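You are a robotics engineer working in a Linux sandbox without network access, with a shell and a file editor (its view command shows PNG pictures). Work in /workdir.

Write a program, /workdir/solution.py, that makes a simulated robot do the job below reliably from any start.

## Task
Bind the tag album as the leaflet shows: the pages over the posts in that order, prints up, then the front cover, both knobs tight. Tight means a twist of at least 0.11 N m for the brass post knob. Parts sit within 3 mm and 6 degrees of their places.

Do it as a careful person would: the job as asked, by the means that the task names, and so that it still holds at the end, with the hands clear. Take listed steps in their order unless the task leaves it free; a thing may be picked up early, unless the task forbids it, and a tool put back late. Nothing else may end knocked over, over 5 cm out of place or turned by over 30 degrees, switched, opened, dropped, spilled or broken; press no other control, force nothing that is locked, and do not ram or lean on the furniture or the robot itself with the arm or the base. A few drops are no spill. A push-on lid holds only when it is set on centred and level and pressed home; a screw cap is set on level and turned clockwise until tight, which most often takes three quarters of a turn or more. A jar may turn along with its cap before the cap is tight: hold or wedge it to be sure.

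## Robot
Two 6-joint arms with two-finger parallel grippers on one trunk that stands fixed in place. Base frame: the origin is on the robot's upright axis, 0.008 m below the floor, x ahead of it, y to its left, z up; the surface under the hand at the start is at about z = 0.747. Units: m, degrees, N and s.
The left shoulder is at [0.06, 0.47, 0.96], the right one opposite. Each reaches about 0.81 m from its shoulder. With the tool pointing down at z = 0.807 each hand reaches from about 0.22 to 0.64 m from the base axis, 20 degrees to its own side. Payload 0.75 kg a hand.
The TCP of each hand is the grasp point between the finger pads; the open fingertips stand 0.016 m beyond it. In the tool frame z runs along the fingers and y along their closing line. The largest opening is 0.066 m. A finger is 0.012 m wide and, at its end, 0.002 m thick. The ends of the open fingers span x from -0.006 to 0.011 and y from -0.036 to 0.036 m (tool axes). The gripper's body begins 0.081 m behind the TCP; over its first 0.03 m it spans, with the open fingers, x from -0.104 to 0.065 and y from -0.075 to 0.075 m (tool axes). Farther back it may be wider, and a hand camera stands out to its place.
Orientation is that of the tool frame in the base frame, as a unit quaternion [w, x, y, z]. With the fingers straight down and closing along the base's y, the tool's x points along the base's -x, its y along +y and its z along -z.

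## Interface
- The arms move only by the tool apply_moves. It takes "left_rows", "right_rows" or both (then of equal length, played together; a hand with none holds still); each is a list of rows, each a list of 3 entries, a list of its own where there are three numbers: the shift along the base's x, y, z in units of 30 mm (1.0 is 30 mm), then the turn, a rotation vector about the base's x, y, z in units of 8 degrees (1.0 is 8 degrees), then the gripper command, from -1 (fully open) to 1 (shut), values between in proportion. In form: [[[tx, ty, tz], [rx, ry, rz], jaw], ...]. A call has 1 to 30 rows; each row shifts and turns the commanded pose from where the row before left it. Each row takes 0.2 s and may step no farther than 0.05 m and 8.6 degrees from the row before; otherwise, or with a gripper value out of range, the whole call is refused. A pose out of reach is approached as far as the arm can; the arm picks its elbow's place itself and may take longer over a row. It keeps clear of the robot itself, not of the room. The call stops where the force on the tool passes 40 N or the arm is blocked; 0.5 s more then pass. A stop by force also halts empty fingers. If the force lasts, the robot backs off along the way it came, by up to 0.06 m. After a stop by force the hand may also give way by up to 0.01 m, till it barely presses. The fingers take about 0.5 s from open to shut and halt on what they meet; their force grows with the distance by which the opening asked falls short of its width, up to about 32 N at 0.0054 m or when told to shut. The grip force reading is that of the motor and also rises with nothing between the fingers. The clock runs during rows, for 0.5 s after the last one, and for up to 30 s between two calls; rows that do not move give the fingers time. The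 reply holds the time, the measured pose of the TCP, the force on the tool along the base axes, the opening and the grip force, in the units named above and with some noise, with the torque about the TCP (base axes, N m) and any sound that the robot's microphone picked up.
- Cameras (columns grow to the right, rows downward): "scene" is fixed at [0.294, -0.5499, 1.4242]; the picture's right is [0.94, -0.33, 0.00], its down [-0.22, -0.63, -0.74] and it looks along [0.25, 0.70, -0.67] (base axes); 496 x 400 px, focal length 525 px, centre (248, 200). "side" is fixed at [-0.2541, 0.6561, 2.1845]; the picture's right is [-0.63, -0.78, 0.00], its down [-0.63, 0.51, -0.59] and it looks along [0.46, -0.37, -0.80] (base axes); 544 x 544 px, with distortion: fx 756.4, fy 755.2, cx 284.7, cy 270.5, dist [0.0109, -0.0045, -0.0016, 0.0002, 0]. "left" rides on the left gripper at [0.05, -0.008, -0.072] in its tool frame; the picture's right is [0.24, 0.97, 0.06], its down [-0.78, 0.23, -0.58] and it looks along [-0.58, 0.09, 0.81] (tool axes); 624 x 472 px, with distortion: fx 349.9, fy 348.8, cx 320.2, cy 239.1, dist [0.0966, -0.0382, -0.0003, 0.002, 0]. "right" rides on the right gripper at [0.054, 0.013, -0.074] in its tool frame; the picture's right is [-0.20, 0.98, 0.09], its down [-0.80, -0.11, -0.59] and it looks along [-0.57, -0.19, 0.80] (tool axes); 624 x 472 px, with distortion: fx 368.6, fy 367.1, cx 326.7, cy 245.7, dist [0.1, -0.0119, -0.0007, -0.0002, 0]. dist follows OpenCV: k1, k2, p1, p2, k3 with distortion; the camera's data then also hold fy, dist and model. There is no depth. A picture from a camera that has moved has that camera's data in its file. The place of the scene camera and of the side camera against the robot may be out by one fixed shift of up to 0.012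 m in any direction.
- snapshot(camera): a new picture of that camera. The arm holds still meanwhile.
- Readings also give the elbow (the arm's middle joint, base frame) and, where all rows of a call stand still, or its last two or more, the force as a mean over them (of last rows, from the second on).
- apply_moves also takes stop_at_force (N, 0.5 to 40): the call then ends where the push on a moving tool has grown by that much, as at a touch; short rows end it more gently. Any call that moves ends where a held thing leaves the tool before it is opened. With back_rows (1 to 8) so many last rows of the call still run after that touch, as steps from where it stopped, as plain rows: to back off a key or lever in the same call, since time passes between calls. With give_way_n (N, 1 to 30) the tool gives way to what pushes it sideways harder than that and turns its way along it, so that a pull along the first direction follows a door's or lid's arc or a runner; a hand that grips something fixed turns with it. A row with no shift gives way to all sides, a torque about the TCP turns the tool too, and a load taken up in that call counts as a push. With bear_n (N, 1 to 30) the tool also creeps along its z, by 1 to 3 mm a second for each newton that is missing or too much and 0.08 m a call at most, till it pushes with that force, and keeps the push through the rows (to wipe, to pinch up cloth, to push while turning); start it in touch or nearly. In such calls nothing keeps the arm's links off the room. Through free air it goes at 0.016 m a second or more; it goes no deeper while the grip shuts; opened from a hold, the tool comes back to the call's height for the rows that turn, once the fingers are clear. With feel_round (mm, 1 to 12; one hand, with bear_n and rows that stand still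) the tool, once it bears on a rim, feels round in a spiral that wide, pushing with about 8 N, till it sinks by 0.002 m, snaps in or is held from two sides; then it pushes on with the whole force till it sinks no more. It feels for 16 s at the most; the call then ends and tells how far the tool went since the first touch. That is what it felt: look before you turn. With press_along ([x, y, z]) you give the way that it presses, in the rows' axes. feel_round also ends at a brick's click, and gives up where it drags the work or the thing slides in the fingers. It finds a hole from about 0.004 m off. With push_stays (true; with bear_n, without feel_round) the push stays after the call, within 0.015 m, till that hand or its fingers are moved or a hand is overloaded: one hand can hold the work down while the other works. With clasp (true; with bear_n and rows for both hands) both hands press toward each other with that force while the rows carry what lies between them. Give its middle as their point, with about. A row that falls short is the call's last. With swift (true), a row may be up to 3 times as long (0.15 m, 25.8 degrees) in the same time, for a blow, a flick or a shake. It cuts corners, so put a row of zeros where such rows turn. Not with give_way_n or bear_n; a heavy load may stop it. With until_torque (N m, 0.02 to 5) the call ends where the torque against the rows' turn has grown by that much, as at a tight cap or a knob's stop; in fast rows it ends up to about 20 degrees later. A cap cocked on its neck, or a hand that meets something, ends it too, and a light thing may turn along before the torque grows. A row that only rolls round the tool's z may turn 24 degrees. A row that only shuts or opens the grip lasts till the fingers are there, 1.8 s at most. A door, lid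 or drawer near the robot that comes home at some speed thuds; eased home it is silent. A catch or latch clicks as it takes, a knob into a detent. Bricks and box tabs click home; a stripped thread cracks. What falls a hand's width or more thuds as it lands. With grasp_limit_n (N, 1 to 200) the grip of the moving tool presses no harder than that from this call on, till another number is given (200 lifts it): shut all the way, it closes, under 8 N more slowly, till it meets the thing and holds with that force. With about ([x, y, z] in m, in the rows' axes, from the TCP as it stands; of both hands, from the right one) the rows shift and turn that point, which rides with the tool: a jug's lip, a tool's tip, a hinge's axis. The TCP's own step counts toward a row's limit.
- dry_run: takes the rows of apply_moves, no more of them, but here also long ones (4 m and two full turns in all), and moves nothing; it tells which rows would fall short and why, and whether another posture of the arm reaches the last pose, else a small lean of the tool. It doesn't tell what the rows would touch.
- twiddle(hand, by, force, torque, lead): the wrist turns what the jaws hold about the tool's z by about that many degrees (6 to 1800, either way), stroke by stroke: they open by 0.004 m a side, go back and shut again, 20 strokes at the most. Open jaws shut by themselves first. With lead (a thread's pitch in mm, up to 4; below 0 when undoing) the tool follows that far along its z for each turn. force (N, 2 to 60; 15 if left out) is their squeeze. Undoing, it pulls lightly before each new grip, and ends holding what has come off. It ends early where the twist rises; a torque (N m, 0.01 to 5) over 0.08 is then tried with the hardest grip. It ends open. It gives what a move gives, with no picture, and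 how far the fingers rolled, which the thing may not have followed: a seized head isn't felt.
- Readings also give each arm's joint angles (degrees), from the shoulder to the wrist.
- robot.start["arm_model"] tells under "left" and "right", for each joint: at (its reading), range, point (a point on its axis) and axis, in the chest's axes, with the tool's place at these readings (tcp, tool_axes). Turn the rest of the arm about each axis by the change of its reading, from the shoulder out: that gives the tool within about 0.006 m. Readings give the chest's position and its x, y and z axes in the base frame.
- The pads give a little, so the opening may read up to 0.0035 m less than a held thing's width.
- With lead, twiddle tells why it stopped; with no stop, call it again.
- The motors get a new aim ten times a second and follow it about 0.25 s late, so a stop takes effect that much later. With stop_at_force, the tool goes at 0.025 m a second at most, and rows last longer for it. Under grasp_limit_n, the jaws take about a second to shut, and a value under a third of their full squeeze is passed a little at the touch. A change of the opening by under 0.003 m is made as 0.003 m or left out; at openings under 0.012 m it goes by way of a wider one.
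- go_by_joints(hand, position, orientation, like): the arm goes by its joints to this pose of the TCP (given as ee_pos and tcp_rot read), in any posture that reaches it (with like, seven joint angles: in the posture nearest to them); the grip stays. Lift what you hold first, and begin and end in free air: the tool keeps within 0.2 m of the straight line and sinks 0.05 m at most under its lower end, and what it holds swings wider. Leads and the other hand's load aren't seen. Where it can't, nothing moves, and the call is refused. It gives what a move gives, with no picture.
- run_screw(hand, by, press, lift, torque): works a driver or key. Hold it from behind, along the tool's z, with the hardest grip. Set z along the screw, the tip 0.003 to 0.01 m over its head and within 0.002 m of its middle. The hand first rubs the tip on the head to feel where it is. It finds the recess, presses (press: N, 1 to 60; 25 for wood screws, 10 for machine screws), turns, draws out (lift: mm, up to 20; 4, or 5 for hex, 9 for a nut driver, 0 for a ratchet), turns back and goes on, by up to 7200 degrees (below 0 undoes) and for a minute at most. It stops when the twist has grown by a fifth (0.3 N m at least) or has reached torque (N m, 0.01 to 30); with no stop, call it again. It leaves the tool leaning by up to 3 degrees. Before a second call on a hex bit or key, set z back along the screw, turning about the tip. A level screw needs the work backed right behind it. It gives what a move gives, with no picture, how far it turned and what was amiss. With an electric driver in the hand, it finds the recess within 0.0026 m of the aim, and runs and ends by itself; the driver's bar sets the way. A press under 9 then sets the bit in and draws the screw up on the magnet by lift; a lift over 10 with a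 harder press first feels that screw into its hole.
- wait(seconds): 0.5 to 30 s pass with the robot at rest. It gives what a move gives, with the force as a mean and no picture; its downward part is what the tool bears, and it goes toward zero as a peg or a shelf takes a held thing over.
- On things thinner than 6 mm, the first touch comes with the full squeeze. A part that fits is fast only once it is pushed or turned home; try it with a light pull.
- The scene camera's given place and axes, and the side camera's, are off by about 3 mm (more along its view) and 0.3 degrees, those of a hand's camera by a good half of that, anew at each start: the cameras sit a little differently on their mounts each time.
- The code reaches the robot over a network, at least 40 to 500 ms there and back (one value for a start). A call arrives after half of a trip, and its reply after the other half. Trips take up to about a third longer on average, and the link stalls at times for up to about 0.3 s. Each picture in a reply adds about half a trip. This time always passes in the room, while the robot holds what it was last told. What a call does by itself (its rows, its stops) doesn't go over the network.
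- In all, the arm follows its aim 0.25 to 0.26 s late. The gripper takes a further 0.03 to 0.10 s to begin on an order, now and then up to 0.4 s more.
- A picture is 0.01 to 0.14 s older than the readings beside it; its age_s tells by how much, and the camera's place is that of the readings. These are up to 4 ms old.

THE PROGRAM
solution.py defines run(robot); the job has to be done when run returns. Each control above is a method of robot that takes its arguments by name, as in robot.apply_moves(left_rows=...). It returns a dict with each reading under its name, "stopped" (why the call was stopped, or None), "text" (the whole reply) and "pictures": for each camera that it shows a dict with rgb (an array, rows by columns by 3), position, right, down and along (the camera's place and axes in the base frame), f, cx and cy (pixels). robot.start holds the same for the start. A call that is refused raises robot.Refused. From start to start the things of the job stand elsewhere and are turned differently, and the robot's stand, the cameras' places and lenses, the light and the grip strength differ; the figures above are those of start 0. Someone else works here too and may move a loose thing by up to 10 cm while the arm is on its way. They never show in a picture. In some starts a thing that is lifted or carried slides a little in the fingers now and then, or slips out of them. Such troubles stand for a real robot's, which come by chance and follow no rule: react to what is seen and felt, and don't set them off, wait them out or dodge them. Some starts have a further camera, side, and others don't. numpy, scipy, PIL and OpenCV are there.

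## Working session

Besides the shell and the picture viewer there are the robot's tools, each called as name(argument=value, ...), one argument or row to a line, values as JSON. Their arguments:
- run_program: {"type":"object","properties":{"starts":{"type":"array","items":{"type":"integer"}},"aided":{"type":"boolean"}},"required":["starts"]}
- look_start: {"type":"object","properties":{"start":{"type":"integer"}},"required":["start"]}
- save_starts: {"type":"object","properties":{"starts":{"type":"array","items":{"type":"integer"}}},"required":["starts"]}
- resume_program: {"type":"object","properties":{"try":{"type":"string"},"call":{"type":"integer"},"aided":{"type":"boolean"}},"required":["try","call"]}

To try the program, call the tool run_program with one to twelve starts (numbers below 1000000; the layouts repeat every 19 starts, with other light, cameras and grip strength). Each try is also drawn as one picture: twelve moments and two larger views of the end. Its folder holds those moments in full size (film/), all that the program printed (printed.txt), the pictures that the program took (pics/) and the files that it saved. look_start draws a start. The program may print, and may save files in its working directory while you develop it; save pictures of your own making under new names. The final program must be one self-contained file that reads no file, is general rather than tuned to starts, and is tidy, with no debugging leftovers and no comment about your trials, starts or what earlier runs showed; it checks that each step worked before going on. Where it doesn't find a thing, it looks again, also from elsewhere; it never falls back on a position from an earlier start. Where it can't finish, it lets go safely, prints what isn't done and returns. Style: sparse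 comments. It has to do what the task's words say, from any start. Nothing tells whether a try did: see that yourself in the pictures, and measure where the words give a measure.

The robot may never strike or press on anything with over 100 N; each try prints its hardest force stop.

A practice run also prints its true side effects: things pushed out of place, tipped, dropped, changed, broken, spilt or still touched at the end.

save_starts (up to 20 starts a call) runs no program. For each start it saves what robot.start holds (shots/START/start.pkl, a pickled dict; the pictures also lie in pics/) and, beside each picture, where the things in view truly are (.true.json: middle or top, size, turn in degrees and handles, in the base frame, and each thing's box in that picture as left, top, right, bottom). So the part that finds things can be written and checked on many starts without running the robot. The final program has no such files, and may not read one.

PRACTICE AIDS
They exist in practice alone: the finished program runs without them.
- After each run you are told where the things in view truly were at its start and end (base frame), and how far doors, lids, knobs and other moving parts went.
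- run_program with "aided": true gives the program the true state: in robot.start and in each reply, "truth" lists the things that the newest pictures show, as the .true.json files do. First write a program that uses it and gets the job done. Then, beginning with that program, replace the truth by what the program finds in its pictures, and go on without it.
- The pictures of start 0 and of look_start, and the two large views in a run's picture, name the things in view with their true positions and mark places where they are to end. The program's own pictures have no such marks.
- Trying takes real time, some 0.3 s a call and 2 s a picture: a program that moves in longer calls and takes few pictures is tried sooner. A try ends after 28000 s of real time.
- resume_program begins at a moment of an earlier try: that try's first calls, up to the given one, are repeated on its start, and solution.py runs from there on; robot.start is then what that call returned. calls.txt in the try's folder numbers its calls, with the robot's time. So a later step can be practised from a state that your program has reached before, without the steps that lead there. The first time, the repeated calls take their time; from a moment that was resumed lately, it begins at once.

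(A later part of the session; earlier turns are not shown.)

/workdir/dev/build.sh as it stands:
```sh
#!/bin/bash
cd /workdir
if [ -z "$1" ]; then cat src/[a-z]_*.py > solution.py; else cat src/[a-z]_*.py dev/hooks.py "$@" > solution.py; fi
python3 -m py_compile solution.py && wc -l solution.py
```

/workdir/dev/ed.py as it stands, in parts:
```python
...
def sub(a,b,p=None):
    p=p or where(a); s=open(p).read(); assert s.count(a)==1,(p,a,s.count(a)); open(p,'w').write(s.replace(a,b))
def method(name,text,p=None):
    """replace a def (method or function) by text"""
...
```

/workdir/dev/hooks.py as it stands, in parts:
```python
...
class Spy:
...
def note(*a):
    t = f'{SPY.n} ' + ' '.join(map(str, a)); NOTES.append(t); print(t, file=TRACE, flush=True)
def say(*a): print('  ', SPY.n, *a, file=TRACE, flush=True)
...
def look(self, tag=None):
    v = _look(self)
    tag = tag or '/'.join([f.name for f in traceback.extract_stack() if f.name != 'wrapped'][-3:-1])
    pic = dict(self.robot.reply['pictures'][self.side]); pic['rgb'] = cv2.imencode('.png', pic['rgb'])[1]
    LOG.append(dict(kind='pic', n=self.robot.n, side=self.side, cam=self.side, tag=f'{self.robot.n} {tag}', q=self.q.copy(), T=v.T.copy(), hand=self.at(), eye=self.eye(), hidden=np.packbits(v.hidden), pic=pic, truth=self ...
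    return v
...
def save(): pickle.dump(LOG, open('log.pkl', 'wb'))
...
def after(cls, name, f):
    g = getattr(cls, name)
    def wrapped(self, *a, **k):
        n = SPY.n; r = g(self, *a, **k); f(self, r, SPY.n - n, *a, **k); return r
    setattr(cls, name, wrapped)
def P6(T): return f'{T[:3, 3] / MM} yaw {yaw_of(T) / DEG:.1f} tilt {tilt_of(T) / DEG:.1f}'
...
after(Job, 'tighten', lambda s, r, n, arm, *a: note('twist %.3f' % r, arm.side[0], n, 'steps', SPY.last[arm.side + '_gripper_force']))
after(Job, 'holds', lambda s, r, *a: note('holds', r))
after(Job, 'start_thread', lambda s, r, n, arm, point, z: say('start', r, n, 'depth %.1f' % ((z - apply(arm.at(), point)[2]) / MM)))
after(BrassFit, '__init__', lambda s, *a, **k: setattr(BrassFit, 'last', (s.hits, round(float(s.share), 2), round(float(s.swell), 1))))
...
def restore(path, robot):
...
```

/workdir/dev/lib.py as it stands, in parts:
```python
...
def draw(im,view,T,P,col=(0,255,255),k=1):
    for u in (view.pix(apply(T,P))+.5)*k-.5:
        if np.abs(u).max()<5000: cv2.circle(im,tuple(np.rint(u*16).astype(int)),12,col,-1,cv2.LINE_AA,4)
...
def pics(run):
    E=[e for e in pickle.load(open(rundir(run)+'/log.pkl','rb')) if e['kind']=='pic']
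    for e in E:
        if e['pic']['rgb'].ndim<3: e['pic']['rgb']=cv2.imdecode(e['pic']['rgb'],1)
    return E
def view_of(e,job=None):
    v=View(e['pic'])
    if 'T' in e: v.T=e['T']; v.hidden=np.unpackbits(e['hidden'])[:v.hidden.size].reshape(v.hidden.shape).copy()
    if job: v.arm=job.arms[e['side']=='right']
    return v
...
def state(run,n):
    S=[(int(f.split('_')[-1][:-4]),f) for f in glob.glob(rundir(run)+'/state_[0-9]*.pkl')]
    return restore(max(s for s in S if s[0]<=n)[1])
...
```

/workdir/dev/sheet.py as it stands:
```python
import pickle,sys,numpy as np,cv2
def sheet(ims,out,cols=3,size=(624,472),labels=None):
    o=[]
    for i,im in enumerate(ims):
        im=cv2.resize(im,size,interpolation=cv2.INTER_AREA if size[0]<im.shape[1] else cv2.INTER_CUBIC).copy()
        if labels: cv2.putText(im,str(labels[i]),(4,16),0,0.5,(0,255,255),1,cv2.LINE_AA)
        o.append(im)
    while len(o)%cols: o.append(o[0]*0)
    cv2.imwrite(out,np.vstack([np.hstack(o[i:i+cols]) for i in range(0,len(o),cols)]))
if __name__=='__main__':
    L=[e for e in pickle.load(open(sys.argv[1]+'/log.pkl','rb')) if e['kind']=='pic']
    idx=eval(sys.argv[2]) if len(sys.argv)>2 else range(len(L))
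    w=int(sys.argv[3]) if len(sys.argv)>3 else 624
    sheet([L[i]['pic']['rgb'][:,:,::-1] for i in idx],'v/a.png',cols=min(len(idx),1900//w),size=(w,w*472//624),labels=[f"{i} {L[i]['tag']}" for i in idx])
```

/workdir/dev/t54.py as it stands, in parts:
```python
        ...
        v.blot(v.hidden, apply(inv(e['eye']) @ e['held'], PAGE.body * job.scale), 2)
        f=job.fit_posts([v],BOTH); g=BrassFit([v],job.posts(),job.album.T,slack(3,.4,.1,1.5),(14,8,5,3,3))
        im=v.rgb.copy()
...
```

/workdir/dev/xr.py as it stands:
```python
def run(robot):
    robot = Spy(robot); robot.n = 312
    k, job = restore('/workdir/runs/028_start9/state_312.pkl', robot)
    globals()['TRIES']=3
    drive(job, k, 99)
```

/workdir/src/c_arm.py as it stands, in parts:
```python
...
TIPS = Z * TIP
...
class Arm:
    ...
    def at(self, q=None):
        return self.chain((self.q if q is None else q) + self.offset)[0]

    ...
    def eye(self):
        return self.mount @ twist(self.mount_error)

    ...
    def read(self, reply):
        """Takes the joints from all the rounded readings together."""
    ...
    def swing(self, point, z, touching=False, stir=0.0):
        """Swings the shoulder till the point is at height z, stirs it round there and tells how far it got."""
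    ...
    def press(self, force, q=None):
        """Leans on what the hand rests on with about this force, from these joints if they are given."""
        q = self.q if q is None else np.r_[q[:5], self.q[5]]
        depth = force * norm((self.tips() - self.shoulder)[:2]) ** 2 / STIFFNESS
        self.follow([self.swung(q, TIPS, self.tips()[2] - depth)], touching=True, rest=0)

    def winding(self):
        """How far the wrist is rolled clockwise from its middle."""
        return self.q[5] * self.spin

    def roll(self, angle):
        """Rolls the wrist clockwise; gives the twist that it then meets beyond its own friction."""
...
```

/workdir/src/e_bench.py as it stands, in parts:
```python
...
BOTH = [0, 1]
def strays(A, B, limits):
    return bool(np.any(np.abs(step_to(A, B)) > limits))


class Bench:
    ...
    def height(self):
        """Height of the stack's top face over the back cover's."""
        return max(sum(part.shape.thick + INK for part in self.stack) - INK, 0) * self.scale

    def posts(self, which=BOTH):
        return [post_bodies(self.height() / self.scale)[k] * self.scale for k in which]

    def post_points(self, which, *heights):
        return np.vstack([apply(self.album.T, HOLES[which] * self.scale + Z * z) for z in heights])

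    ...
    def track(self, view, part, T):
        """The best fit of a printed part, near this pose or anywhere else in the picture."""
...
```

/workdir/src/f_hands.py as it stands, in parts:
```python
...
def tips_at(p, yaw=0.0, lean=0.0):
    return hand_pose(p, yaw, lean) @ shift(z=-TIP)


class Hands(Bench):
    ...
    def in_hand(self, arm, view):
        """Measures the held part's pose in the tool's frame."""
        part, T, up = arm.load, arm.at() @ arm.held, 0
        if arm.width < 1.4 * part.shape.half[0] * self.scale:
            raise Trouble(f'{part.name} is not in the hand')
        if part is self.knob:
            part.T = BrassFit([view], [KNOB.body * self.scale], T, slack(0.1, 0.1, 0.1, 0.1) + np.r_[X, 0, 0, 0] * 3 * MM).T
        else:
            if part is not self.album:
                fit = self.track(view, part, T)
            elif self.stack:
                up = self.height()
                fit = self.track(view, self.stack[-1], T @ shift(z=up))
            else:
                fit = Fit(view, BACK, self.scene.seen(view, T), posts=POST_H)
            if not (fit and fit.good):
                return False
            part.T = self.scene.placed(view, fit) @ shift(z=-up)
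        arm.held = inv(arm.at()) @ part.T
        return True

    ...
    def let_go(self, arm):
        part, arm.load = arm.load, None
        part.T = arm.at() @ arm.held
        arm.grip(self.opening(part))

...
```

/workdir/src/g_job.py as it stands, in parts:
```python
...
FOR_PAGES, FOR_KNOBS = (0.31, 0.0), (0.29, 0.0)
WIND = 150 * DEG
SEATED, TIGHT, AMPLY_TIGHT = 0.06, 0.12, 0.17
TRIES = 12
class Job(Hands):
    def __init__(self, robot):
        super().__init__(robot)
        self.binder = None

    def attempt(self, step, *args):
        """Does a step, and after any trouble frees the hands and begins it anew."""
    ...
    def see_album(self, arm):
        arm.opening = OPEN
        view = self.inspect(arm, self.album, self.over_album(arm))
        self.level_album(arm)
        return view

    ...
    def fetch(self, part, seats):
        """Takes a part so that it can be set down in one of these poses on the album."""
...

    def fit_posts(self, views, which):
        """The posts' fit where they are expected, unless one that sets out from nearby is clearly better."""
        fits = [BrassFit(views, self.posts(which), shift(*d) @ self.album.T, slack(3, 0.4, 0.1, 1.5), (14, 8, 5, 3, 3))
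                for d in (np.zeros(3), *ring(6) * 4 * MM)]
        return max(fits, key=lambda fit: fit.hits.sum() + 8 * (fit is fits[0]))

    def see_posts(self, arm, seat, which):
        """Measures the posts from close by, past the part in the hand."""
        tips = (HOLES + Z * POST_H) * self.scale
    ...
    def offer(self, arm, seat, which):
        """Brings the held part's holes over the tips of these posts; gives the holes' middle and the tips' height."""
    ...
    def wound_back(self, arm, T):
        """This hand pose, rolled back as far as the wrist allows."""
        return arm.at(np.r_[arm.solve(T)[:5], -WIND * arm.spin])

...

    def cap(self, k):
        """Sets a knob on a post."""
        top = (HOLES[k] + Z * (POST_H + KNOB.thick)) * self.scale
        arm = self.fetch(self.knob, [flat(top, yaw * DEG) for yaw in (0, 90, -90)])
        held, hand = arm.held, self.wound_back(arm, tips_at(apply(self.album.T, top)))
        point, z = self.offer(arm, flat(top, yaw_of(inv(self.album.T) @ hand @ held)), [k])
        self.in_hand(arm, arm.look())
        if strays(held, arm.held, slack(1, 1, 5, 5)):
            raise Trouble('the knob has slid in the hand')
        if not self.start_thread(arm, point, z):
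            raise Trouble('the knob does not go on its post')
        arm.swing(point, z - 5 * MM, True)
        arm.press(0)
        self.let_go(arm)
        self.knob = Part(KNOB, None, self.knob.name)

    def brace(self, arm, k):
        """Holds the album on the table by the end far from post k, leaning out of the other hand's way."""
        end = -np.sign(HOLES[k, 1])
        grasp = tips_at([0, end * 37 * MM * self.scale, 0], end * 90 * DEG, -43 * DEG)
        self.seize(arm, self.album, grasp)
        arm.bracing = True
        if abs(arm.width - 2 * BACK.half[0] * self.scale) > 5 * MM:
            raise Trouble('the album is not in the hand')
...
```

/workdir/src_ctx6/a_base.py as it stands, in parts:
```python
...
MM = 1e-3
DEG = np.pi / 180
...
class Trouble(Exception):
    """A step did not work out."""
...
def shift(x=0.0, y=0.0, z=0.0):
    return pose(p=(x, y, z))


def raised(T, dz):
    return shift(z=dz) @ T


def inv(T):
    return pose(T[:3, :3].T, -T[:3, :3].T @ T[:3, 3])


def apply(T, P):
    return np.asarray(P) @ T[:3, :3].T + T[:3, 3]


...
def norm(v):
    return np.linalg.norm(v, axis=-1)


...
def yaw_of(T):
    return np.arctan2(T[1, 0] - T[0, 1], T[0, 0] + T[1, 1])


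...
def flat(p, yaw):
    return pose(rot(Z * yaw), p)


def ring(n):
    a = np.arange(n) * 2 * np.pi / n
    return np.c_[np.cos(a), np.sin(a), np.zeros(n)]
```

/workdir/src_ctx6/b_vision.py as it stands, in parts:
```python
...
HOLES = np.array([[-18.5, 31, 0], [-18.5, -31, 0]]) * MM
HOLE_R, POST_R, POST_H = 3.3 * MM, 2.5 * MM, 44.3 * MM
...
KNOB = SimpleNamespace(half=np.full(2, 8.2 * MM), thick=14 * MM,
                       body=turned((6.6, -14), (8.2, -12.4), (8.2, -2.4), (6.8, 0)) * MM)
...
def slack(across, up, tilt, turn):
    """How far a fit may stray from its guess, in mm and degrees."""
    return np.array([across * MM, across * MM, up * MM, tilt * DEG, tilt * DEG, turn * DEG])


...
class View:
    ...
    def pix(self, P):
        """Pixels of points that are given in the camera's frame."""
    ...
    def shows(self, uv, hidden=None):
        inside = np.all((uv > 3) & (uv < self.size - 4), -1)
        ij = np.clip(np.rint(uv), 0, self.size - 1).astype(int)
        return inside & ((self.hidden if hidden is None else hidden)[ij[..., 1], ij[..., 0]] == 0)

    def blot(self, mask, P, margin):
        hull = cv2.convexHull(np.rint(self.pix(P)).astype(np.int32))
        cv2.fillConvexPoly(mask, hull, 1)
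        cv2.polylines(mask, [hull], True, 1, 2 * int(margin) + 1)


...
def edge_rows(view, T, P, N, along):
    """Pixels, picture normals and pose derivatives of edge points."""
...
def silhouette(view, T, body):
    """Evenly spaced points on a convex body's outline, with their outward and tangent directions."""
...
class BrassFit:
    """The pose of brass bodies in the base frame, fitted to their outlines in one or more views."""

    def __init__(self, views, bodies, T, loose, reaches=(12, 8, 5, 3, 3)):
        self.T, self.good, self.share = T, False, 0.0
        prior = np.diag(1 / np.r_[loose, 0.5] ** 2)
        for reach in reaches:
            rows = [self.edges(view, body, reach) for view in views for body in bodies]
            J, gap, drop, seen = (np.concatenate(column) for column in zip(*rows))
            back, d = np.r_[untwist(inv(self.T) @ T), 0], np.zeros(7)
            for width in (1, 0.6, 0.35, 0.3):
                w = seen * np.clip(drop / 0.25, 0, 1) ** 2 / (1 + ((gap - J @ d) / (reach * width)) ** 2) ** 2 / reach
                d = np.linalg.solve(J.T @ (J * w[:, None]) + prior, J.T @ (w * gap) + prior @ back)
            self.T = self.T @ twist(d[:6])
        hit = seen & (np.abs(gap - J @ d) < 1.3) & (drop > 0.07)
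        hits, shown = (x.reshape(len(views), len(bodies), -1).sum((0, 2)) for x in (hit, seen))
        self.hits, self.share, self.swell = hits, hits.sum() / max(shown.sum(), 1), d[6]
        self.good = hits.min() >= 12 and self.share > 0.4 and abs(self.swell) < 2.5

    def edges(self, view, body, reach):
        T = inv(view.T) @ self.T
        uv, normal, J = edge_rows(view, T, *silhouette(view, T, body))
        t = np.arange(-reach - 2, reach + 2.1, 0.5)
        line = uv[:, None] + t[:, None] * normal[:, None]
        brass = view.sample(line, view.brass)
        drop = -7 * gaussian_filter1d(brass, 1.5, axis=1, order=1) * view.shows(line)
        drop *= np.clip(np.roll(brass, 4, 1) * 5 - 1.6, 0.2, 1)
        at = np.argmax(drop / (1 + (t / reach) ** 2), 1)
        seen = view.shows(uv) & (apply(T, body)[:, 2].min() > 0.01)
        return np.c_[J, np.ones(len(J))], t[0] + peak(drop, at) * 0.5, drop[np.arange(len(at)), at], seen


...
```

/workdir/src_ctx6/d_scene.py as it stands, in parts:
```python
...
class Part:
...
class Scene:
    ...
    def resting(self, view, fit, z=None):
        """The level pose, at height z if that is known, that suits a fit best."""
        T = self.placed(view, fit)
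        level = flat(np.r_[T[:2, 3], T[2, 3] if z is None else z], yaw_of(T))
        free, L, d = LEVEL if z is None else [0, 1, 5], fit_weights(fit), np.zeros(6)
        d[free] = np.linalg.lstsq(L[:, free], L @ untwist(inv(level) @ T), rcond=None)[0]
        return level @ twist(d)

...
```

View /workdir/v/a.png

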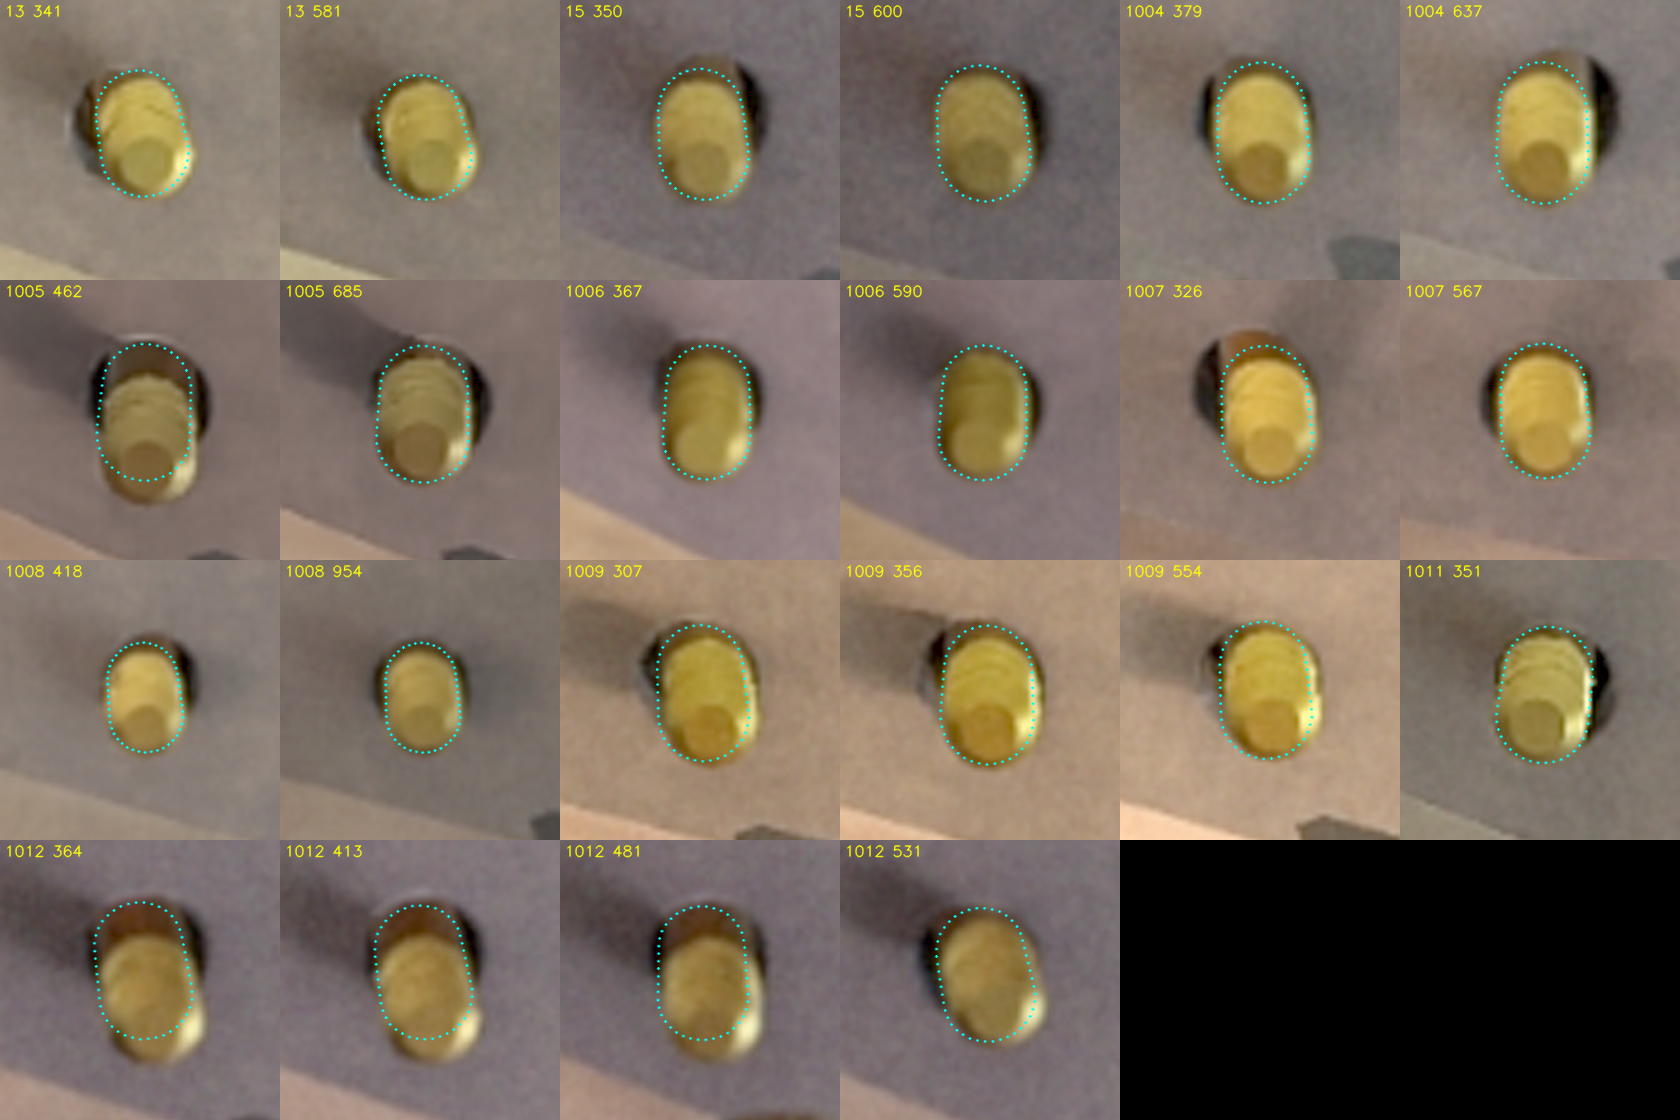

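```bash
cd /workdir; cp -r src src_ctx7; cat dev/ed.py; python3 - <<'X'
exec(open('/workdir/dev/ed.py').read())
sub('''    def __init__(self, views, bodies, T, loose, reaches=(12, 8, 5, 3, 3)):
        self.T, self.good, self.share = T, False, 0.0
''','''    def __init__(self, views, bodies, T, loose, reaches=(12, 8, 5, 3, 3), above=-np.inf):
        self.T, self.above = T, above
''')
sub('''        uv, normal, J = edge_rows(view, T, *silhouette(view, T, body))
''','''        P, N, along = silhouette(view, T, body)
        uv, normal, J = edge_rows(view, T, P, N, along)
''')
sub('''        seen = view.shows(uv) & (apply(T, body)[:, 2].min() > 0.01)''','''        seen = view.shows(uv) & (apply(T, body)[:, 2].min() > 0.01) & (P[:, 2] > self.above)''')
X
cat > dev/t64.py <<'X'
exec(open('/workdir/dev/lib.py').read())
D=pickle.load(open('/workdir/dev/caps.pkl','rb'))
ims=[];tags=[]
for run,seq,moves in D:
    for e in seq:
        if e['pic']['rgb'].ndim<3: e['pic']['rgb']=cv2.imdecode(e['pic']['rgb'],1)
    e=seq[-2]; job=state(run,e['n']); s=job.scale; arm=job.arms[e['side']=='right']
    job.album.T=e['album']; R=e['hand'][:3,:3]
    tips=job.post_points(BOTH,POST_H*s); k=int(np.argmin(norm(tips-e['hand'][:3,3]))); tip0=tips[k]
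    g=seq[-3]; v=view_of(g,job); v.blot(v.hidden,apply(inv(g['eye'])@e['held'],KNOB.body*s),2)
    f=BrassFit([v],job.posts([k]),job.album.T,slack(3,0.1,0.1,0.1),(8,5,3,3),job.height()+0.5*MM)
    tip=apply(f.T,(HOLES[k]+Z*POST_H)*s)
    fit=job.track(v,job.front,raised(job.album.T,job.height()))
    T2=job.scene.resting(v,fit,job.album.T[2,3]+job.height()) if fit else np.eye(4)
    print(run[4:].ljust(10),e['n'],(tip-tip0)@R/MM,f.hits,'%.2f %.2f'%(f.share,f.swell),'cover',((apply(T2,HOLES[k]*s)-tip)@R)[:2]/MM)
    c=v.pix(apply(inv(v.T),tip-Z*3*MM)).astype(int); K=5
    im=cv2.resize(v.rgb[:,:,::-1],None,fx=K,fy=K,interpolation=cv2.INTER_CUBIC); im=(255*(im/255.)**0.65).astype(np.uint8)
    T=inv(v.T)@f.T
    draw(im,v,T,silhouette(v,T,job.posts([k])[0])[0],(255,255,0),K); draw(im,v,T,job.posts([k])[0][-24::2],(0,0,255),K)
    ims.append(im[(c[1]-28)*K:(c[1]+28)*K,(c[0]-28)*K:(c[0]+28)*K]); tags.append(f'{run[9:]} {e["n"]}')
sheet(ims[:24],'/workdir/v/a.png',6,(280,280),tags)
X
python3 dev/t64.py
```

```text
import glob,re
def where(a):
    F=[p for p in sorted(glob.glob('/workdir/src/[a-z]_*.py')) if a in open(p).read()]
    assert len(F)==1,(a,F); return F[0]
def sub(a,b,p=None):
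    p=p or where(a); s=open(p).read(); assert s.count(a)==1,(p,a,s.count(a)); open(p,'w').write(s.replace(a,b))
def method(name,text,p=None):
    """replace a def (method or function) by text"""
    p=p or where(f'def {name}('); L=open(p).read().split('\n')
    i=next(k for k,l in enumerate(L) if l.strip().startswith(f'def {name}(')); ind=len(L[i])-len(L[i].lstrip()); j=i+1
    while j<len(L) and (not L[j].strip() or len(L[j])-len(L[j].lstrip())>ind): j+=1
    while not L[j-1].strip(): j-=1
    new=text.strip('\n').split('\n') if text.strip() else []
    if not new: j+=1+(ind==0)
    open(p,'w').write('\n'.join(L[:i]+new+L[j:]))
start13    341 [ 0.19 -0.13  0.  ] [18] 0.62 0.07 cover [-1.08 -0.68]
start13    581 [-0.15  0.44 -0.  ] [24] 0.77 0.21 cover [-0.56 -1.02]
start15    350 [-0.18 -0.08 -0.  ] [23] 0.77 0.12 cover [-0.2   0.71]
start15    600 [-0.07 -0.01  0.  ] [20] 0.67 0.12 cover [-0.67  0.35]
start1004  379 [-0.07 -0.   -0.  ] [18] 0.58 0.12 cover [-0.79 -0.53]
start1004  637 [-0.12  0.03 -0.  ] [22] 0.76 0.08 cover [-0.24  1.05]
start1005  462 [-1.26 -0.26 -0.02] [23] 0.74 -0.13 cover [0.5  0.38]
start1005  685 [-0.1  -0.09  0.  ] [22] 0.71 -0.05 cover [-0.34  0.17]
start1006  367 [-0.15 -0.03 -0.  ] [25] 0.83 0.12 cover [-0.33 -0.05]
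start1006  590 [ 0.03  0.05 -0.  ] [25] 0.78 0.14 cover [-0.95 -0.22]
start1007  326 [-0.18 -0.1  -0.  ] [23] 0.77 -0.06 cover [-0.26 -0.56]
start1007  567 [ 0.    0.02 -0.  ] [20] 0.67 0.13 cover [-1.02 -0.58]
start1008  418 [-0.17 -0.16  0.  ] [23] 0.74 0.10 cover [-0.35  0.85]
start1008  954 [-0.12  0.01 -0.  ] [22] 0.71 0.21 cover [-0.33 -0.33]
start1009  307 [-0.31 -0.   -0.  ] [25] 0.81 -0.08 cover [-0.39 -0.3 ]
start1009  356 [-0.22 -0.1  -0.  ] [24] 0.83 -0.12 cover [-0.18 -0.46]
start1009  554 [-0.06  0.02  0.  ] [25] 0.81 -0.09 cover [-0.69 -0.63]
start1011  351 [-0.03 -0.1  -0.  ] [20] 0.69 0.09 cover [-0.88  0.39]
start1012  364 [-1.51  0.01  0.  ] [20] 0.67 0.08 cover [1.31 0.44]
start1012  413 [-1.39 -0.11 -0.01] [22] 0.73 0.11 cover [0.58 0.69]
start1012  481 [-1.27 -0.2  -0.01] [26] 0.87 -0.14 cover [0.49 0.47]
start1012  531 [-0.25  0.27 -0.  ] [21] 0.68 0.14 cover [-0.35 -0.64]
start1012  763 [-0.47 -0.09 -0.  ] [21] 0.72 0.12 cover [ 54.51 281.02]
start1012  846 [-0.05  0.09  0.  ] [26] 0.87 -0.21 cover [-0.8  -0.32]
start1012  913 [0.03 0.07 0.  ] [26] 0.87 -0.24 cover [-1.14 -0.29]
```

View /workdir/v/a.png

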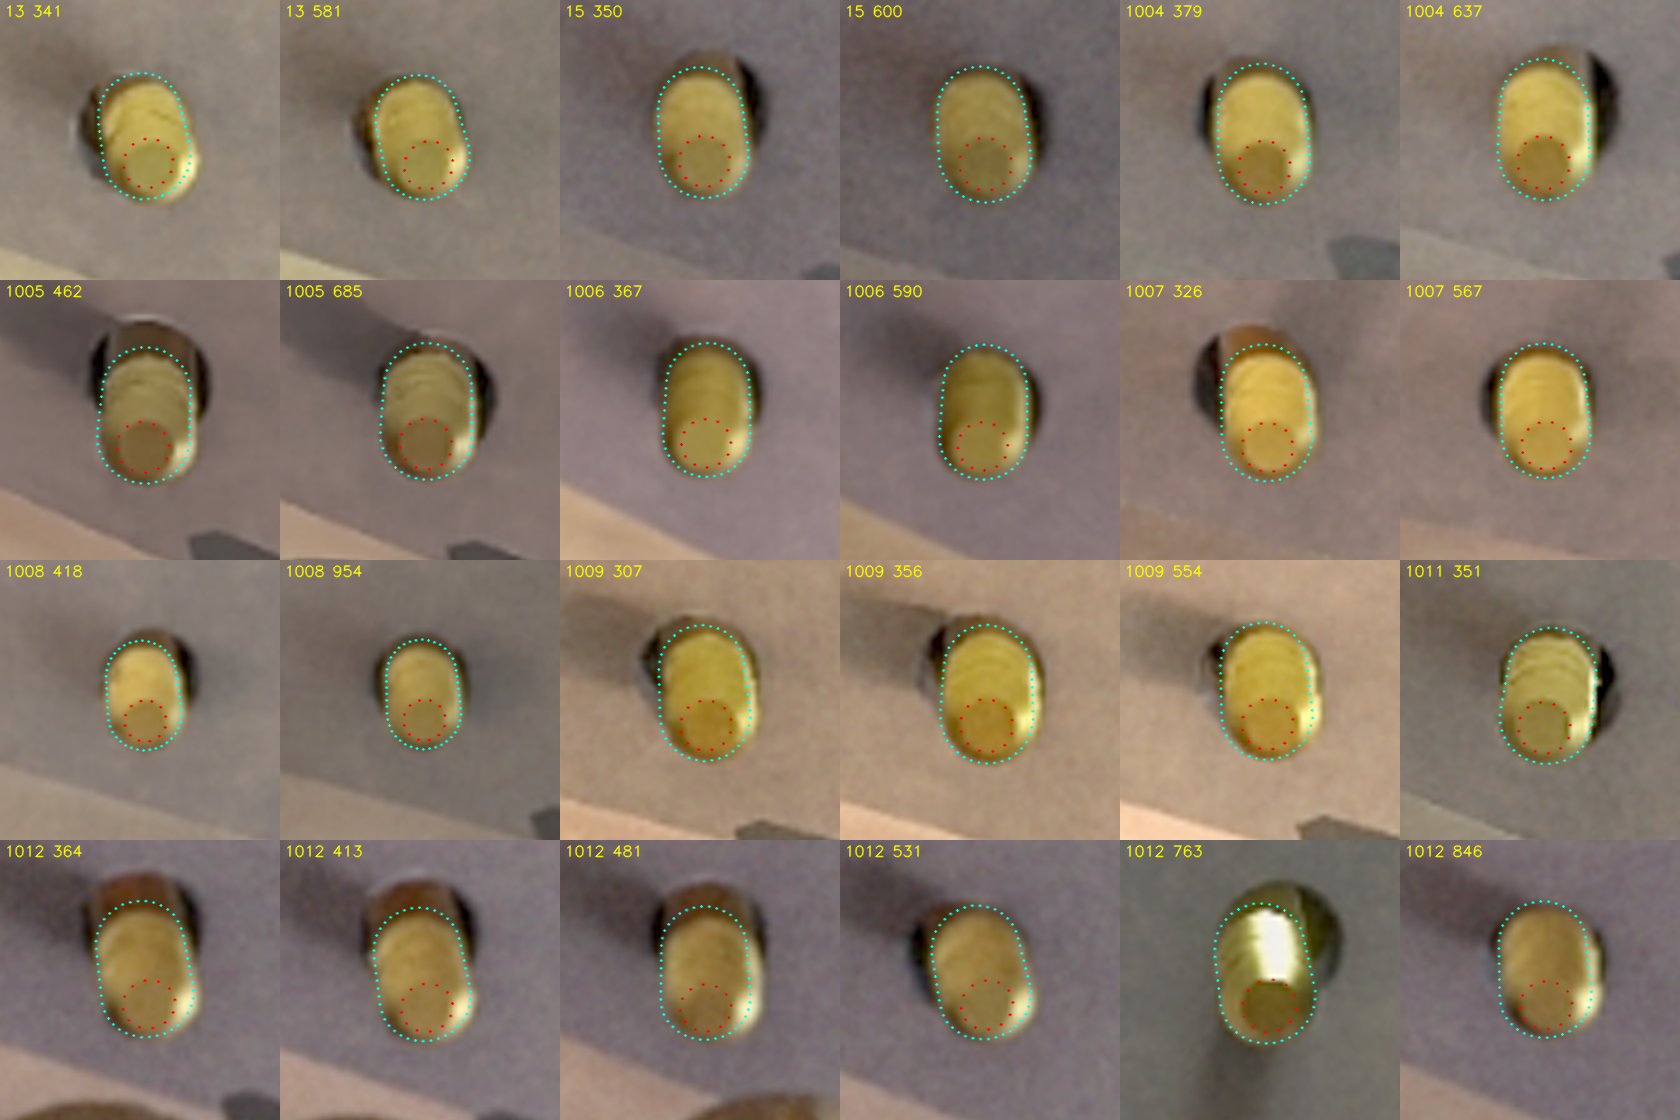

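```bash
cd /workdir; cat > dev/t65.py <<'X'
exec(open('/workdir/dev/lib.py').read())
ims=[];tags=[]
def fp(self,views,which,above,bonus):
    fits = [BrassFit(views, self.posts(which), shift(*d) @ self.album.T, slack(3, 0.4, 0.1, 1.5), (14, 8, 5, 3, 3),above) for d in (np.zeros(3), *ring(6) * 4 * MM)]
    return max(fits, key=lambda fit: fit.hits.sum() + bonus * (fit is fits[0]))
for run in ['034_start13','034_start15','035_start1004','035_start1005','035_start1006','035_start1007','036_start1008','036_start1009','036_start1011','036_start1012']:
    out=[]
    for e in pics(run):
        if 'see_posts' not in e['tag']: continue
        job=state(run,e['n']); s=job.scale
        if len(job.stack)==8: continue
        part=(job.pages+[job.front])[len(job.stack)]
        v=view_of(e,job); job.album.T=e['album']
        fit=job.track(v,part,e['hand']@e['held'])
        if not fit: continue
        v.blot(v.hidden,apply(fit.T,part.shape.body),2)
        a,b=fp(job,[v],BOTH,-np.inf,8),fp(job,[v],BOTH,job.height()+0.5*MM,8)
        tips=(HOLES+Z*POST_H)*s
        d=norm((apply(a.T,tips)-apply(b.T,tips))[:,:2]).max()/MM
        out.append(f'{len(job.stack)}:{d:.1f}{a.hits}{b.hits}')
        if d>0.6:
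            K=4; im=cv2.resize(v.rgb[:,:,::-1],None,fx=K,fy=K,interpolation=cv2.INTER_CUBIC); im=(255*(im/255.)**0.65).astype(np.uint8)
            im=cv2.copyMakeBorder(im,0,400,0,400,0)
            for f,col in((a,(0,0,255)),(b,(255,255,0))):
                T=inv(v.T)@f.T
                for k in BOTH: draw(im,v,T,silhouette(v,T,job.posts([k])[0])[0],col,K)
            for k in BOTH:
                c=np.maximum(v.pix(apply(inv(v.T)@b.T,tips[k]-Z*3*MM)).astype(int),30)
                ims.append(im[(c[1]-30)*K:(c[1]+30)*K,(c[0]-30)*K:(c[0]+30)*K]); tags.append(f'{run[9:]} {e["n"]} {d:.1f}')
    print(run[9:],*out)
sheet(ims[:40],'/workdir/v/a.png',8,(240,240),tags)
X
python3 dev/t65.py
```

```text
13 0:0.0[19  0][19  0] 0:0.1[ 0 38][ 0 29] 1:0.0[18  0][17  0] 1:0.0[ 0 18][ 0 18] 2:0.1[38  0][37  0] 2:0.0[ 0 22][ 0 22] 3:0.0[21 21][21 21] 4:0.0[33 33][33 33] 5:0.0[23  0][23  0] 5:0.1[ 0 28][ 0 22] 6:0.0[25  5][25  5] 6:1.6[ 2 32][ 2 27] 7:0.1[35  0][27  0] 7:1.9[18 25][11 19]
15 0:0.0[19  5][19  5] 0:0.0[25 16][25 16] 1:0.0[18  0][18  0] 1:0.0[ 0 18][ 0 18] 2:0.0[25  0][21  0] 2:0.0[ 0 33][ 0 31] 3:0.0[25  4][25  4] 3:0.0[21 12][21 12] 4:0.0[33 30][33 30] 5:0.1[21  0][23  0] 5:0.0[ 0 23][ 0 23] 6:0.0[24  3][24  3] 6:0.2[24 11][24  8] 7:0.1[31  0][26  0] 7:0.1[ 0 31][ 0 24]
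1004 0:0.0[26  0][24  0] 0:0.0[ 0 23][ 0 22] 1:0.0[18  0][18  0] 1:0.0[ 0 18][ 0 18] 2:0.0[22  0][22  0] 2:0.1[ 0 35][ 0 33] 3:0.0[23  0][23  0] 3:0.1[ 0 40][ 0 32] 4:0.0[33  0][33  0] 4:0.0[ 0 20][ 0 20] 5:0.0[16  7][16  7] 5:0.0[28 28][28 28] 6:0.0[25 13][25 13] 6:0.0[25 18][25 16] 7:2.6[18  0][25  0] 7:0.1[ 0 34][ 0 27] 7:0.0[27  0][23  0] 7:3.4[ 0 33][ 0 21]
1005 0:0.1[48  0][42  0] 0:3.3[ 0 28][ 0 19] 1:0.0[16  8][16  8] 1:0.0[19 18][19 18] 2:0.0[17  4][17  4] 2:0.0[23 19][23 19] 3:0.0[24 25][24 25] 4:0.0[37 31][37 31] 4:0.0[ 0 31][ 0 31] 5:0.0[26  0][26  0] 5:0.0[24  0][24  0] 5:0.0[ 0 24][ 0 24] 5:0.0[ 0 23][ 0 23] 5:0.1[23  0][23  0] 5:0.0[ 0 23][ 0 23] 5:0.0[ 0 21][ 0 21] 5:0.4[38  0][27  0] 5:0.0[ 0 20][ 0 20] 5:0.0[ 0 21][ 0 21] 5:0.0[22  0][22  0] 5:0.0[ 0 24][ 0 24] 6:0.0[26  0][26  0] 6:0.0[ 0 27][ 0 27] 7:0.3[39 32][34 26] 7:0.0[ 0 21][ 0 21]
1006 0:0.0[20 18][20 18] 0:0.0[0 8][0 8] 0:0.0[ 0 21][ 0 21] 1:0.0[16  0][16  0] 1:0.0[16 18][16 18] 2:0.0[26  0][26  0] 2:0.0[ 0 29][ 0 28] 3:0.0[22  0][22  0] 3:0.1[ 0 40][ 0 35] 4:0.0[47  0][35  0] 4:0.1[ 0 24][ 0 23] 5:0.0[20  0][20  0] 5:0.0[33 28][33 28] 6:0.0[18  0][18  0] 6:0.0[ 0 20][ 0 17] 7:0.0[27  0][27  0] 7:0.4[33 36][27 26]
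1007 0:0.0[19  0][19  0] 0:0.0[ 0 25][ 0 25] 1:0.0[17  0][17  0] 1:0.0[ 0 19][ 0 19] 2:0.0[22  5][22  5] 2:0.0[ 0 23][ 0 23] 3:0.0[41  0][39  0] 3:0.0[ 0 27][ 0 27] 4:0.0[29  0][27  0] 4:0.0[ 0 35][ 0 31] 5:0.0[25  0][25  0] 5:0.0[ 0 31][ 0 28] 6:0.0[25  0][25  0] 6:0.0[ 0 29][ 0 24] 7:0.1[38  0][26  0] 7:0.1[ 0 35][ 0 26]
1008 0:0.0[30  0][30  0] 0:0.0[ 0 31][ 0 31] 0:0.0[21  0][21  0] 0:0.1[ 0 44][ 0 39] 0:0.0[32  0][32  0] 0:0.1[ 0 44][ 0 38] 0:0.0[21  0][20  0] 0:0.1[ 0 44][ 0 39] 1:0.0[19  0][19  0] 1:0.0[ 0 20][ 0 20] 2:0.0[37  0][37  0] 2:0.0[ 0 25][ 0 25] 3:0.0[28  0][23  0] 3:0.0[ 0 41][ 0 37] 4:0.1[44  0][32  0] 4:0.0[ 0 31][ 0 25] 5:0.0[25  0][24  0] 5:0.1[ 0 42][ 0 38] 6:0.0[24  0][24  0] 6:0.1[ 0 27][ 0 25] 7:0.2[37  4][28  0] 7:0.1[ 0 29][ 0 27]
1009 0:0.0[47  0][40  0] 0:0.0[ 0 35][ 0 34] 1:0.0[19  0][19  0] 1:0.0[ 0 20][ 0 20] 2:0.0[20  0][20  0] 2:0.1[ 0 37][ 0 40] 3:0.0[32  0][25  0] 3:0.0[ 0 32][ 0 31] 4:0.0[43  0][37  0] 4:0.0[ 0 29][ 0 30] 5:0.0[30 30][30 30] 6:0.0[30  0][26  0] 6:0.1[ 0 32][ 0 26] 7:0.1[35  0][29  0] 7:0.0[ 0 34][ 0 29]
1011 0:0.0[36  0][27  0] 0:0.1[ 0 44][ 0 37] 1:0.0[17  0][17  0] 1:0.0[ 0 19][ 0 19] 2:0.0[24  0][22  0] 2:0.0[ 0 42][ 0 36] 3:0.0[26  0][26  0] 3:0.0[10 24][10 24] 4:0.0[24  0][24  0] 4:0.2[ 0 28][ 0 25] 5:0.0[31  0][24  0] 5:0.0[ 0 25][ 0 25] 6:0.0[26  0][23  0] 6:0.0[26 30][23 28] 7:0.0[31  0][26  0] 7:0.0[ 0 30][ 0 22]
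1012 0:0.0[17  3][17  3] 0:0.0[18 16][18 16] 1:0.0[17  0][17  0] 1:0.0[ 0 17][ 0 17] 2:0.0[39  0][34  0] 2:0.0[ 0 26][ 0 23] 3:0.0[20  0][20  0] 3:0.0[22 21][22 21] 4:0.0[28  0][25  0] 4:0.0[ 0 32][ 0 30] 5:0.1[37 36][36 37] 6:0.0[25  0][25  0] 6:0.0[ 0 24][ 0 22] 7:0.0[33  0][29  0] 7:1.5[21 38][17 21]
```

View /workdir/v/a.png

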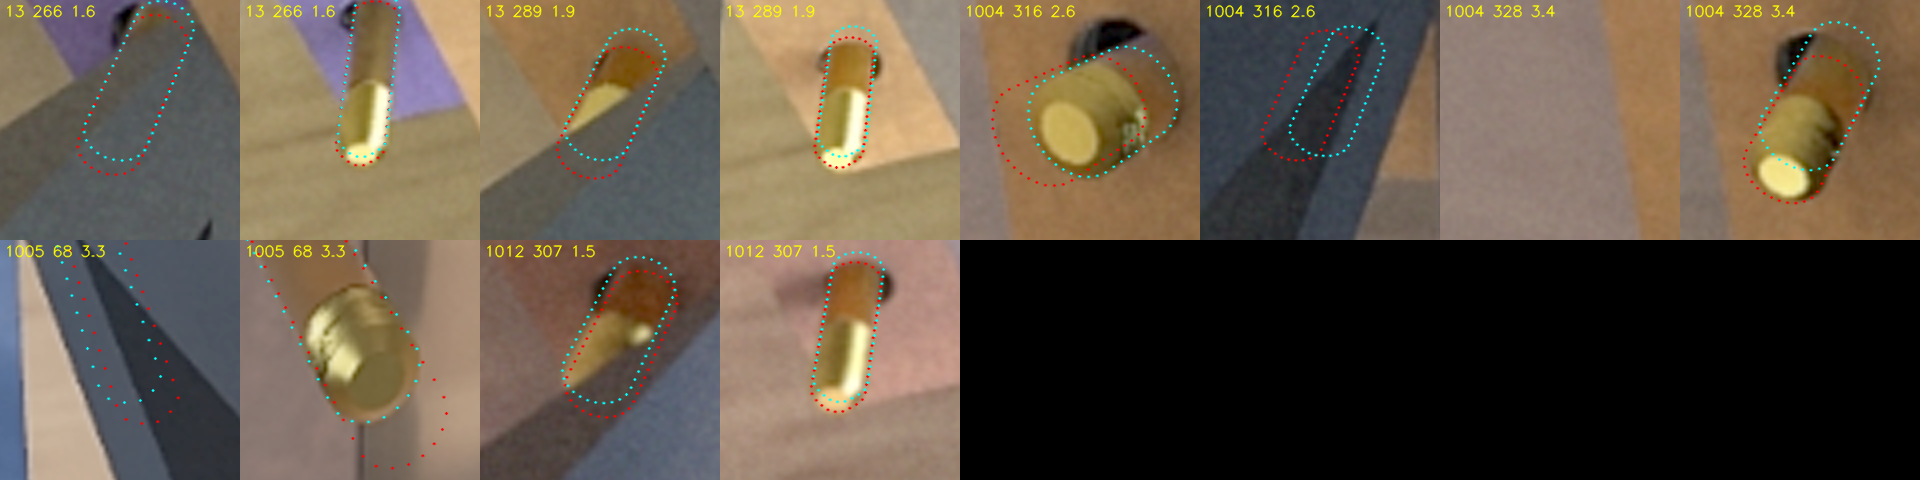

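```bash
cd /workdir; python3 - <<'X'
exec(open('/workdir/dev/ed.py').read())
method('fit_posts','''
    def fit_posts(self, views, which):
        """The posts' fit where they are expected, unless one that sets out from nearby is clearly better."""
        above = self.height() + 0.5 * MM if self.front in self.stack else -np.inf
        fits = [BrassFit(views, self.posts(which), shift(*d) @ self.album.T, slack(3, 0.4, 0.1, 1.5), (14, 8, 5, 3, 3), above)
                for d in (np.zeros(3), *ring(6) * 4 * MM)]
        return max(fits, key=lambda fit: fit.hits.sum() + 8 * (fit is fits[0]))
''')
sub('slack(0.1, 0.1, 0.1, 0.1) + np.r_[X, 0, 0, 0] * 3 * MM','slack(3, 0.1, 0.1, 0.1)')
method('holds','')
method('start_thread','''
    def set_on(self, arm, seat, k, stir=0.0):
        """Lowers the knob on a post and leans on it; tells how far below the post's tip its foot has got."""
        held = arm.held
        point, z = self.offer(arm, seat, [k])
        if arm.swing(point, z - 6 * MM, True) > z - ENTERED and stir:
            arm.swing(point, z - 5 * MM, True, stir)
        arm.press(3)
        self.in_hand(arm, arm.look())
        if strays(held, arm.held, slack(1.2, 1, 5, 5)):
            raise Trouble('the knob has slid in the hand')
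        return z - apply(arm.at(), point)[2]
''')
method('cap','''
    def cap(self, k):
        """Starts a knob on a post. A touch with the knob's rim first tells how deep it sits in the fingers."""
        top = (HOLES[k] + Z * (POST_H + KNOB.thick)) * self.scale
        arm = self.fetch(self.knob, [flat(top, yaw * DEG) for yaw in (0, 90, -90)])
        hand = self.wound_back(arm, tips_at(apply(self.album.T, top)))
        seat = flat(top, yaw_of(inv(self.album.T) @ hand @ arm.held))
        depth = self.set_on(arm, seat @ shift(y=4.5 * MM), k)
        if abs(depth) > 3.5 * MM:
            raise Trouble('the knob does not meet its post')
        sight = apply(arm.held, -Z * KNOB.thick / 2) - arm.eye()[:3, 3]
        arm.held = shift(*-sight * depth / sight[2]) @ arm.held
        for aside in (0, 0), (0, 0), (1, 0), (-1, 0), (0, 1), (0, -1):
            arm.swing(TIPS, arm.tips()[2] + 12 * MM)
            if ENTERED < self.set_on(arm, seat @ shift(*np.array(aside) * MM), k, 1.2 * MM) < 6 * MM:
                break
        else:
            raise Trouble('the knob does not go on its post')
        arm.roll(WIND - arm.winding())
        arm.press(0)
        self.let_go(arm)
        self.knob = Part(KNOB, None, self.knob.name)
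''')
sub('WIND = 150 * DEG\n','WIND, ENTERED = 150 * DEG, 1.8 * MM\n')
s=open('/workdir/dev/hooks.py').read()
s=s.replace("after(Job, 'holds', lambda s, r, *a: note('holds', r))\n","").replace("""after(Job, 'start_thread', lambda s, r, n, arm, point, z: say('start', r, n, 'depth %.1f' % ((z - apply(arm.at(), point)[2]) / MM)))""","""after(Job, 'set_on', lambda s, r, n, *a: note('depth %.1f' % (r / MM)))""")
open('/workdir/dev/hooks.py','w').write(s)
X
cat > dev/xc.py <<'X'
def run(robot):
    robot = Spy(robot); robot.n = CALL
    k, self = restore('/workdir/runs/RUN/state_CALL.pkl', robot)
    globals()['JOB'] = self; k = 0
    try:
        self.attempt(self.bring_album)
        self.see_album(self.arms[1])
        top = (HOLES[k] + Z * (POST_H + KNOB.thick)) * self.scale
        arm = self.attempt(self.fetch, self.knob, [flat(top, yaw * DEG) for yaw in (0, 90, -90)])
        hand = self.wound_back(arm, tips_at(apply(self.album.T, top)))
        seat = flat(top, yaw_of(inv(self.album.T) @ hand @ arm.held))
        depth = self.set_on(arm, seat @ shift(y=4.5 * MM), k); print('rim', depth / MM, arm.held[:3, 3] / MM, arm.held[:2, :2].ravel())
        sight = apply(arm.held, -Z * KNOB.thick / 2) - arm.eye()[:3, 3]
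        arm.held = shift(*-sight * depth / sight[2]) @ arm.held
        for aside in (0, 0), (1, 0), (-1, 0), (0, 1), (0, -1), (2, 0), (-2, 0), (0, 2), (0, -2), (0, -4.5), (0, 0):
            arm.swing(TIPS, arm.tips()[2] + 12 * MM)
            d = self.set_on(arm, seat @ shift(*np.array(aside) * MM), k, 1.2 * MM)
            print(SPY.n, aside, 'depth %.1f' % (d / MM), arm.held[:3, 3] / MM, P6(self.album.T))
    finally:
        save()
X
sed 's/CALL/310/g; s/RUN/036_start1011/' dev/xc.py > dev/xr.py; dev/build.sh dev/xr.py; head -3 runs/036_start1011/calls.txt
```

```text
1887 solution.py
1 0.1 s snapshot
2 0.5 s snapshot
3 2.9 s apply_moves
```

resume_program(
  try="036_start1011",
  call=310,
)

```text
start 1011: the program crashed; ended at 623 s after 57 calls; force stops 0; side effects: tj knob0 is still touched; picture: runs/037_start1011/film.png
truly, at the start (base frame, m): album back cover middle [0.515, -0.041, 0.764], turned 46.0 degrees; blue album page middle [0.625, 0.159, 0.758], turned 74.0 degrees; yellow album page middle [0.611, -0.149, 0.757], turned 94.0 degrees; red album page middle [0.617, 0.269, 0.758], turned 111.0 degrees; green album page middle [0.616, -0.25, 0.757], turned 123.0 degrees; pink album page middle [0.496, 0.153, 0.758], turned 75.0 degrees; purple album page middle [0.485, -0.252, 0.757], turned -83.0 degrees; orange album page middle [0.48, -0.156, 0.757], turned -91.0 degrees; album front cover middle [0.493, 0.251, 0.758], turned -56.0 degrees; brass post knob middle [0.587, -0.327, 0.754], turned 51.0 degrees; brass post knob middle [0.508, -0.349, 0.754], turned -73.0 degrees; cover board middle [0.55, -0.24, 0.747], turned -87.0 degrees; yellow t-shirt middle [0.378, -0.709, 0.768], its own corners (two of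 the hem, then the upper outer ends) [[0.441, -0.725, 0.742], [0.41, -0.639, 0.742], [0.379, -0.613, 0.741], [0.424, -0.79, 0.741]], the middle of its top edge [0.277, -0.691, 0.742], 20% lying open
truly, at the end (base frame, m): album back cover middle [0.275, -0.002, 0.778], turned 1.0 degrees; blue album page middle [0.274, 0.002, 0.761], turned 0.0 degrees; yellow album page middle [0.275, 0.001, 0.765], turned 0.0 degrees; red album page middle [0.274, 0.003, 0.77], turned 1.0 degrees; green album page middle [0.275, 0.002, 0.774], turned 0.0 degrees; pink album page middle [0.274, 0.002, 0.778], turned 1.0 degrees; purple album page middle [0.276, 0.001, 0.782], turned 1.0 degrees; orange album page middle [0.275, 0.003, 0.787], turned 1.0 degrees; album front cover middle [0.275, -0.003, 0.791], turned 0.0 degrees; brass post knob middle [0.257, 0.028, 0.806], turned -92.0 degrees; brass post knob middle [0.508, -0.349, 0.754], turned -73.0 degrees; page board middle [0.553, 0.207, 0.748], turned -85.0 degrees; cover board middle [0.55, -0.24, 0.747], turned -87.0 degrees
rim -0.4550577324545779 [0.87 0.28 3.97] [-1. -0. -0.  1.]
362 (0, 0) depth 2.8 [0.57 0.24 4.41] [290.95  -0.29 745.17] yaw 0.3 tilt 0.0
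Traceback (most recent call last):
  File "solution.py", line 1884, in run
    d = self.set_on(arm, seat @ shift(*np.array(aside) * MM), k, 1.2 * MM)
  File "solution.py", line 1812, in wrapped
    n = SPY.n; r = g(self, *a, **k); f(self, r, SPY.n - n, *a, **k); return r
                   ~^^^^^^^^^^^^^^^
  File "solution.py", line 1611, in set_on
    point, z = self.offer(arm, seat, [k])
               ~~~~~~~~~~^^^^^^^^^^^^^^^^
  File "solution.py", line 1554, in offer
    self.see_posts(arm, seat, which)
    ~~~~~~~~~~~~~~^^^^^^^^^^^^^^^^^^
  File "solution.py", line 1812, in wrapped
    n = SPY.n; r = g(self, *a, **k); f(self, r, SPY.n - n, *a, **k); return r
                   ~^^^^^^^^^^^^^^^
  File "solution.py", line 1549, in see_posts
    raise Trouble('the posts are not where they were')
<run_path>.Trouble: the posts are not where they were
```

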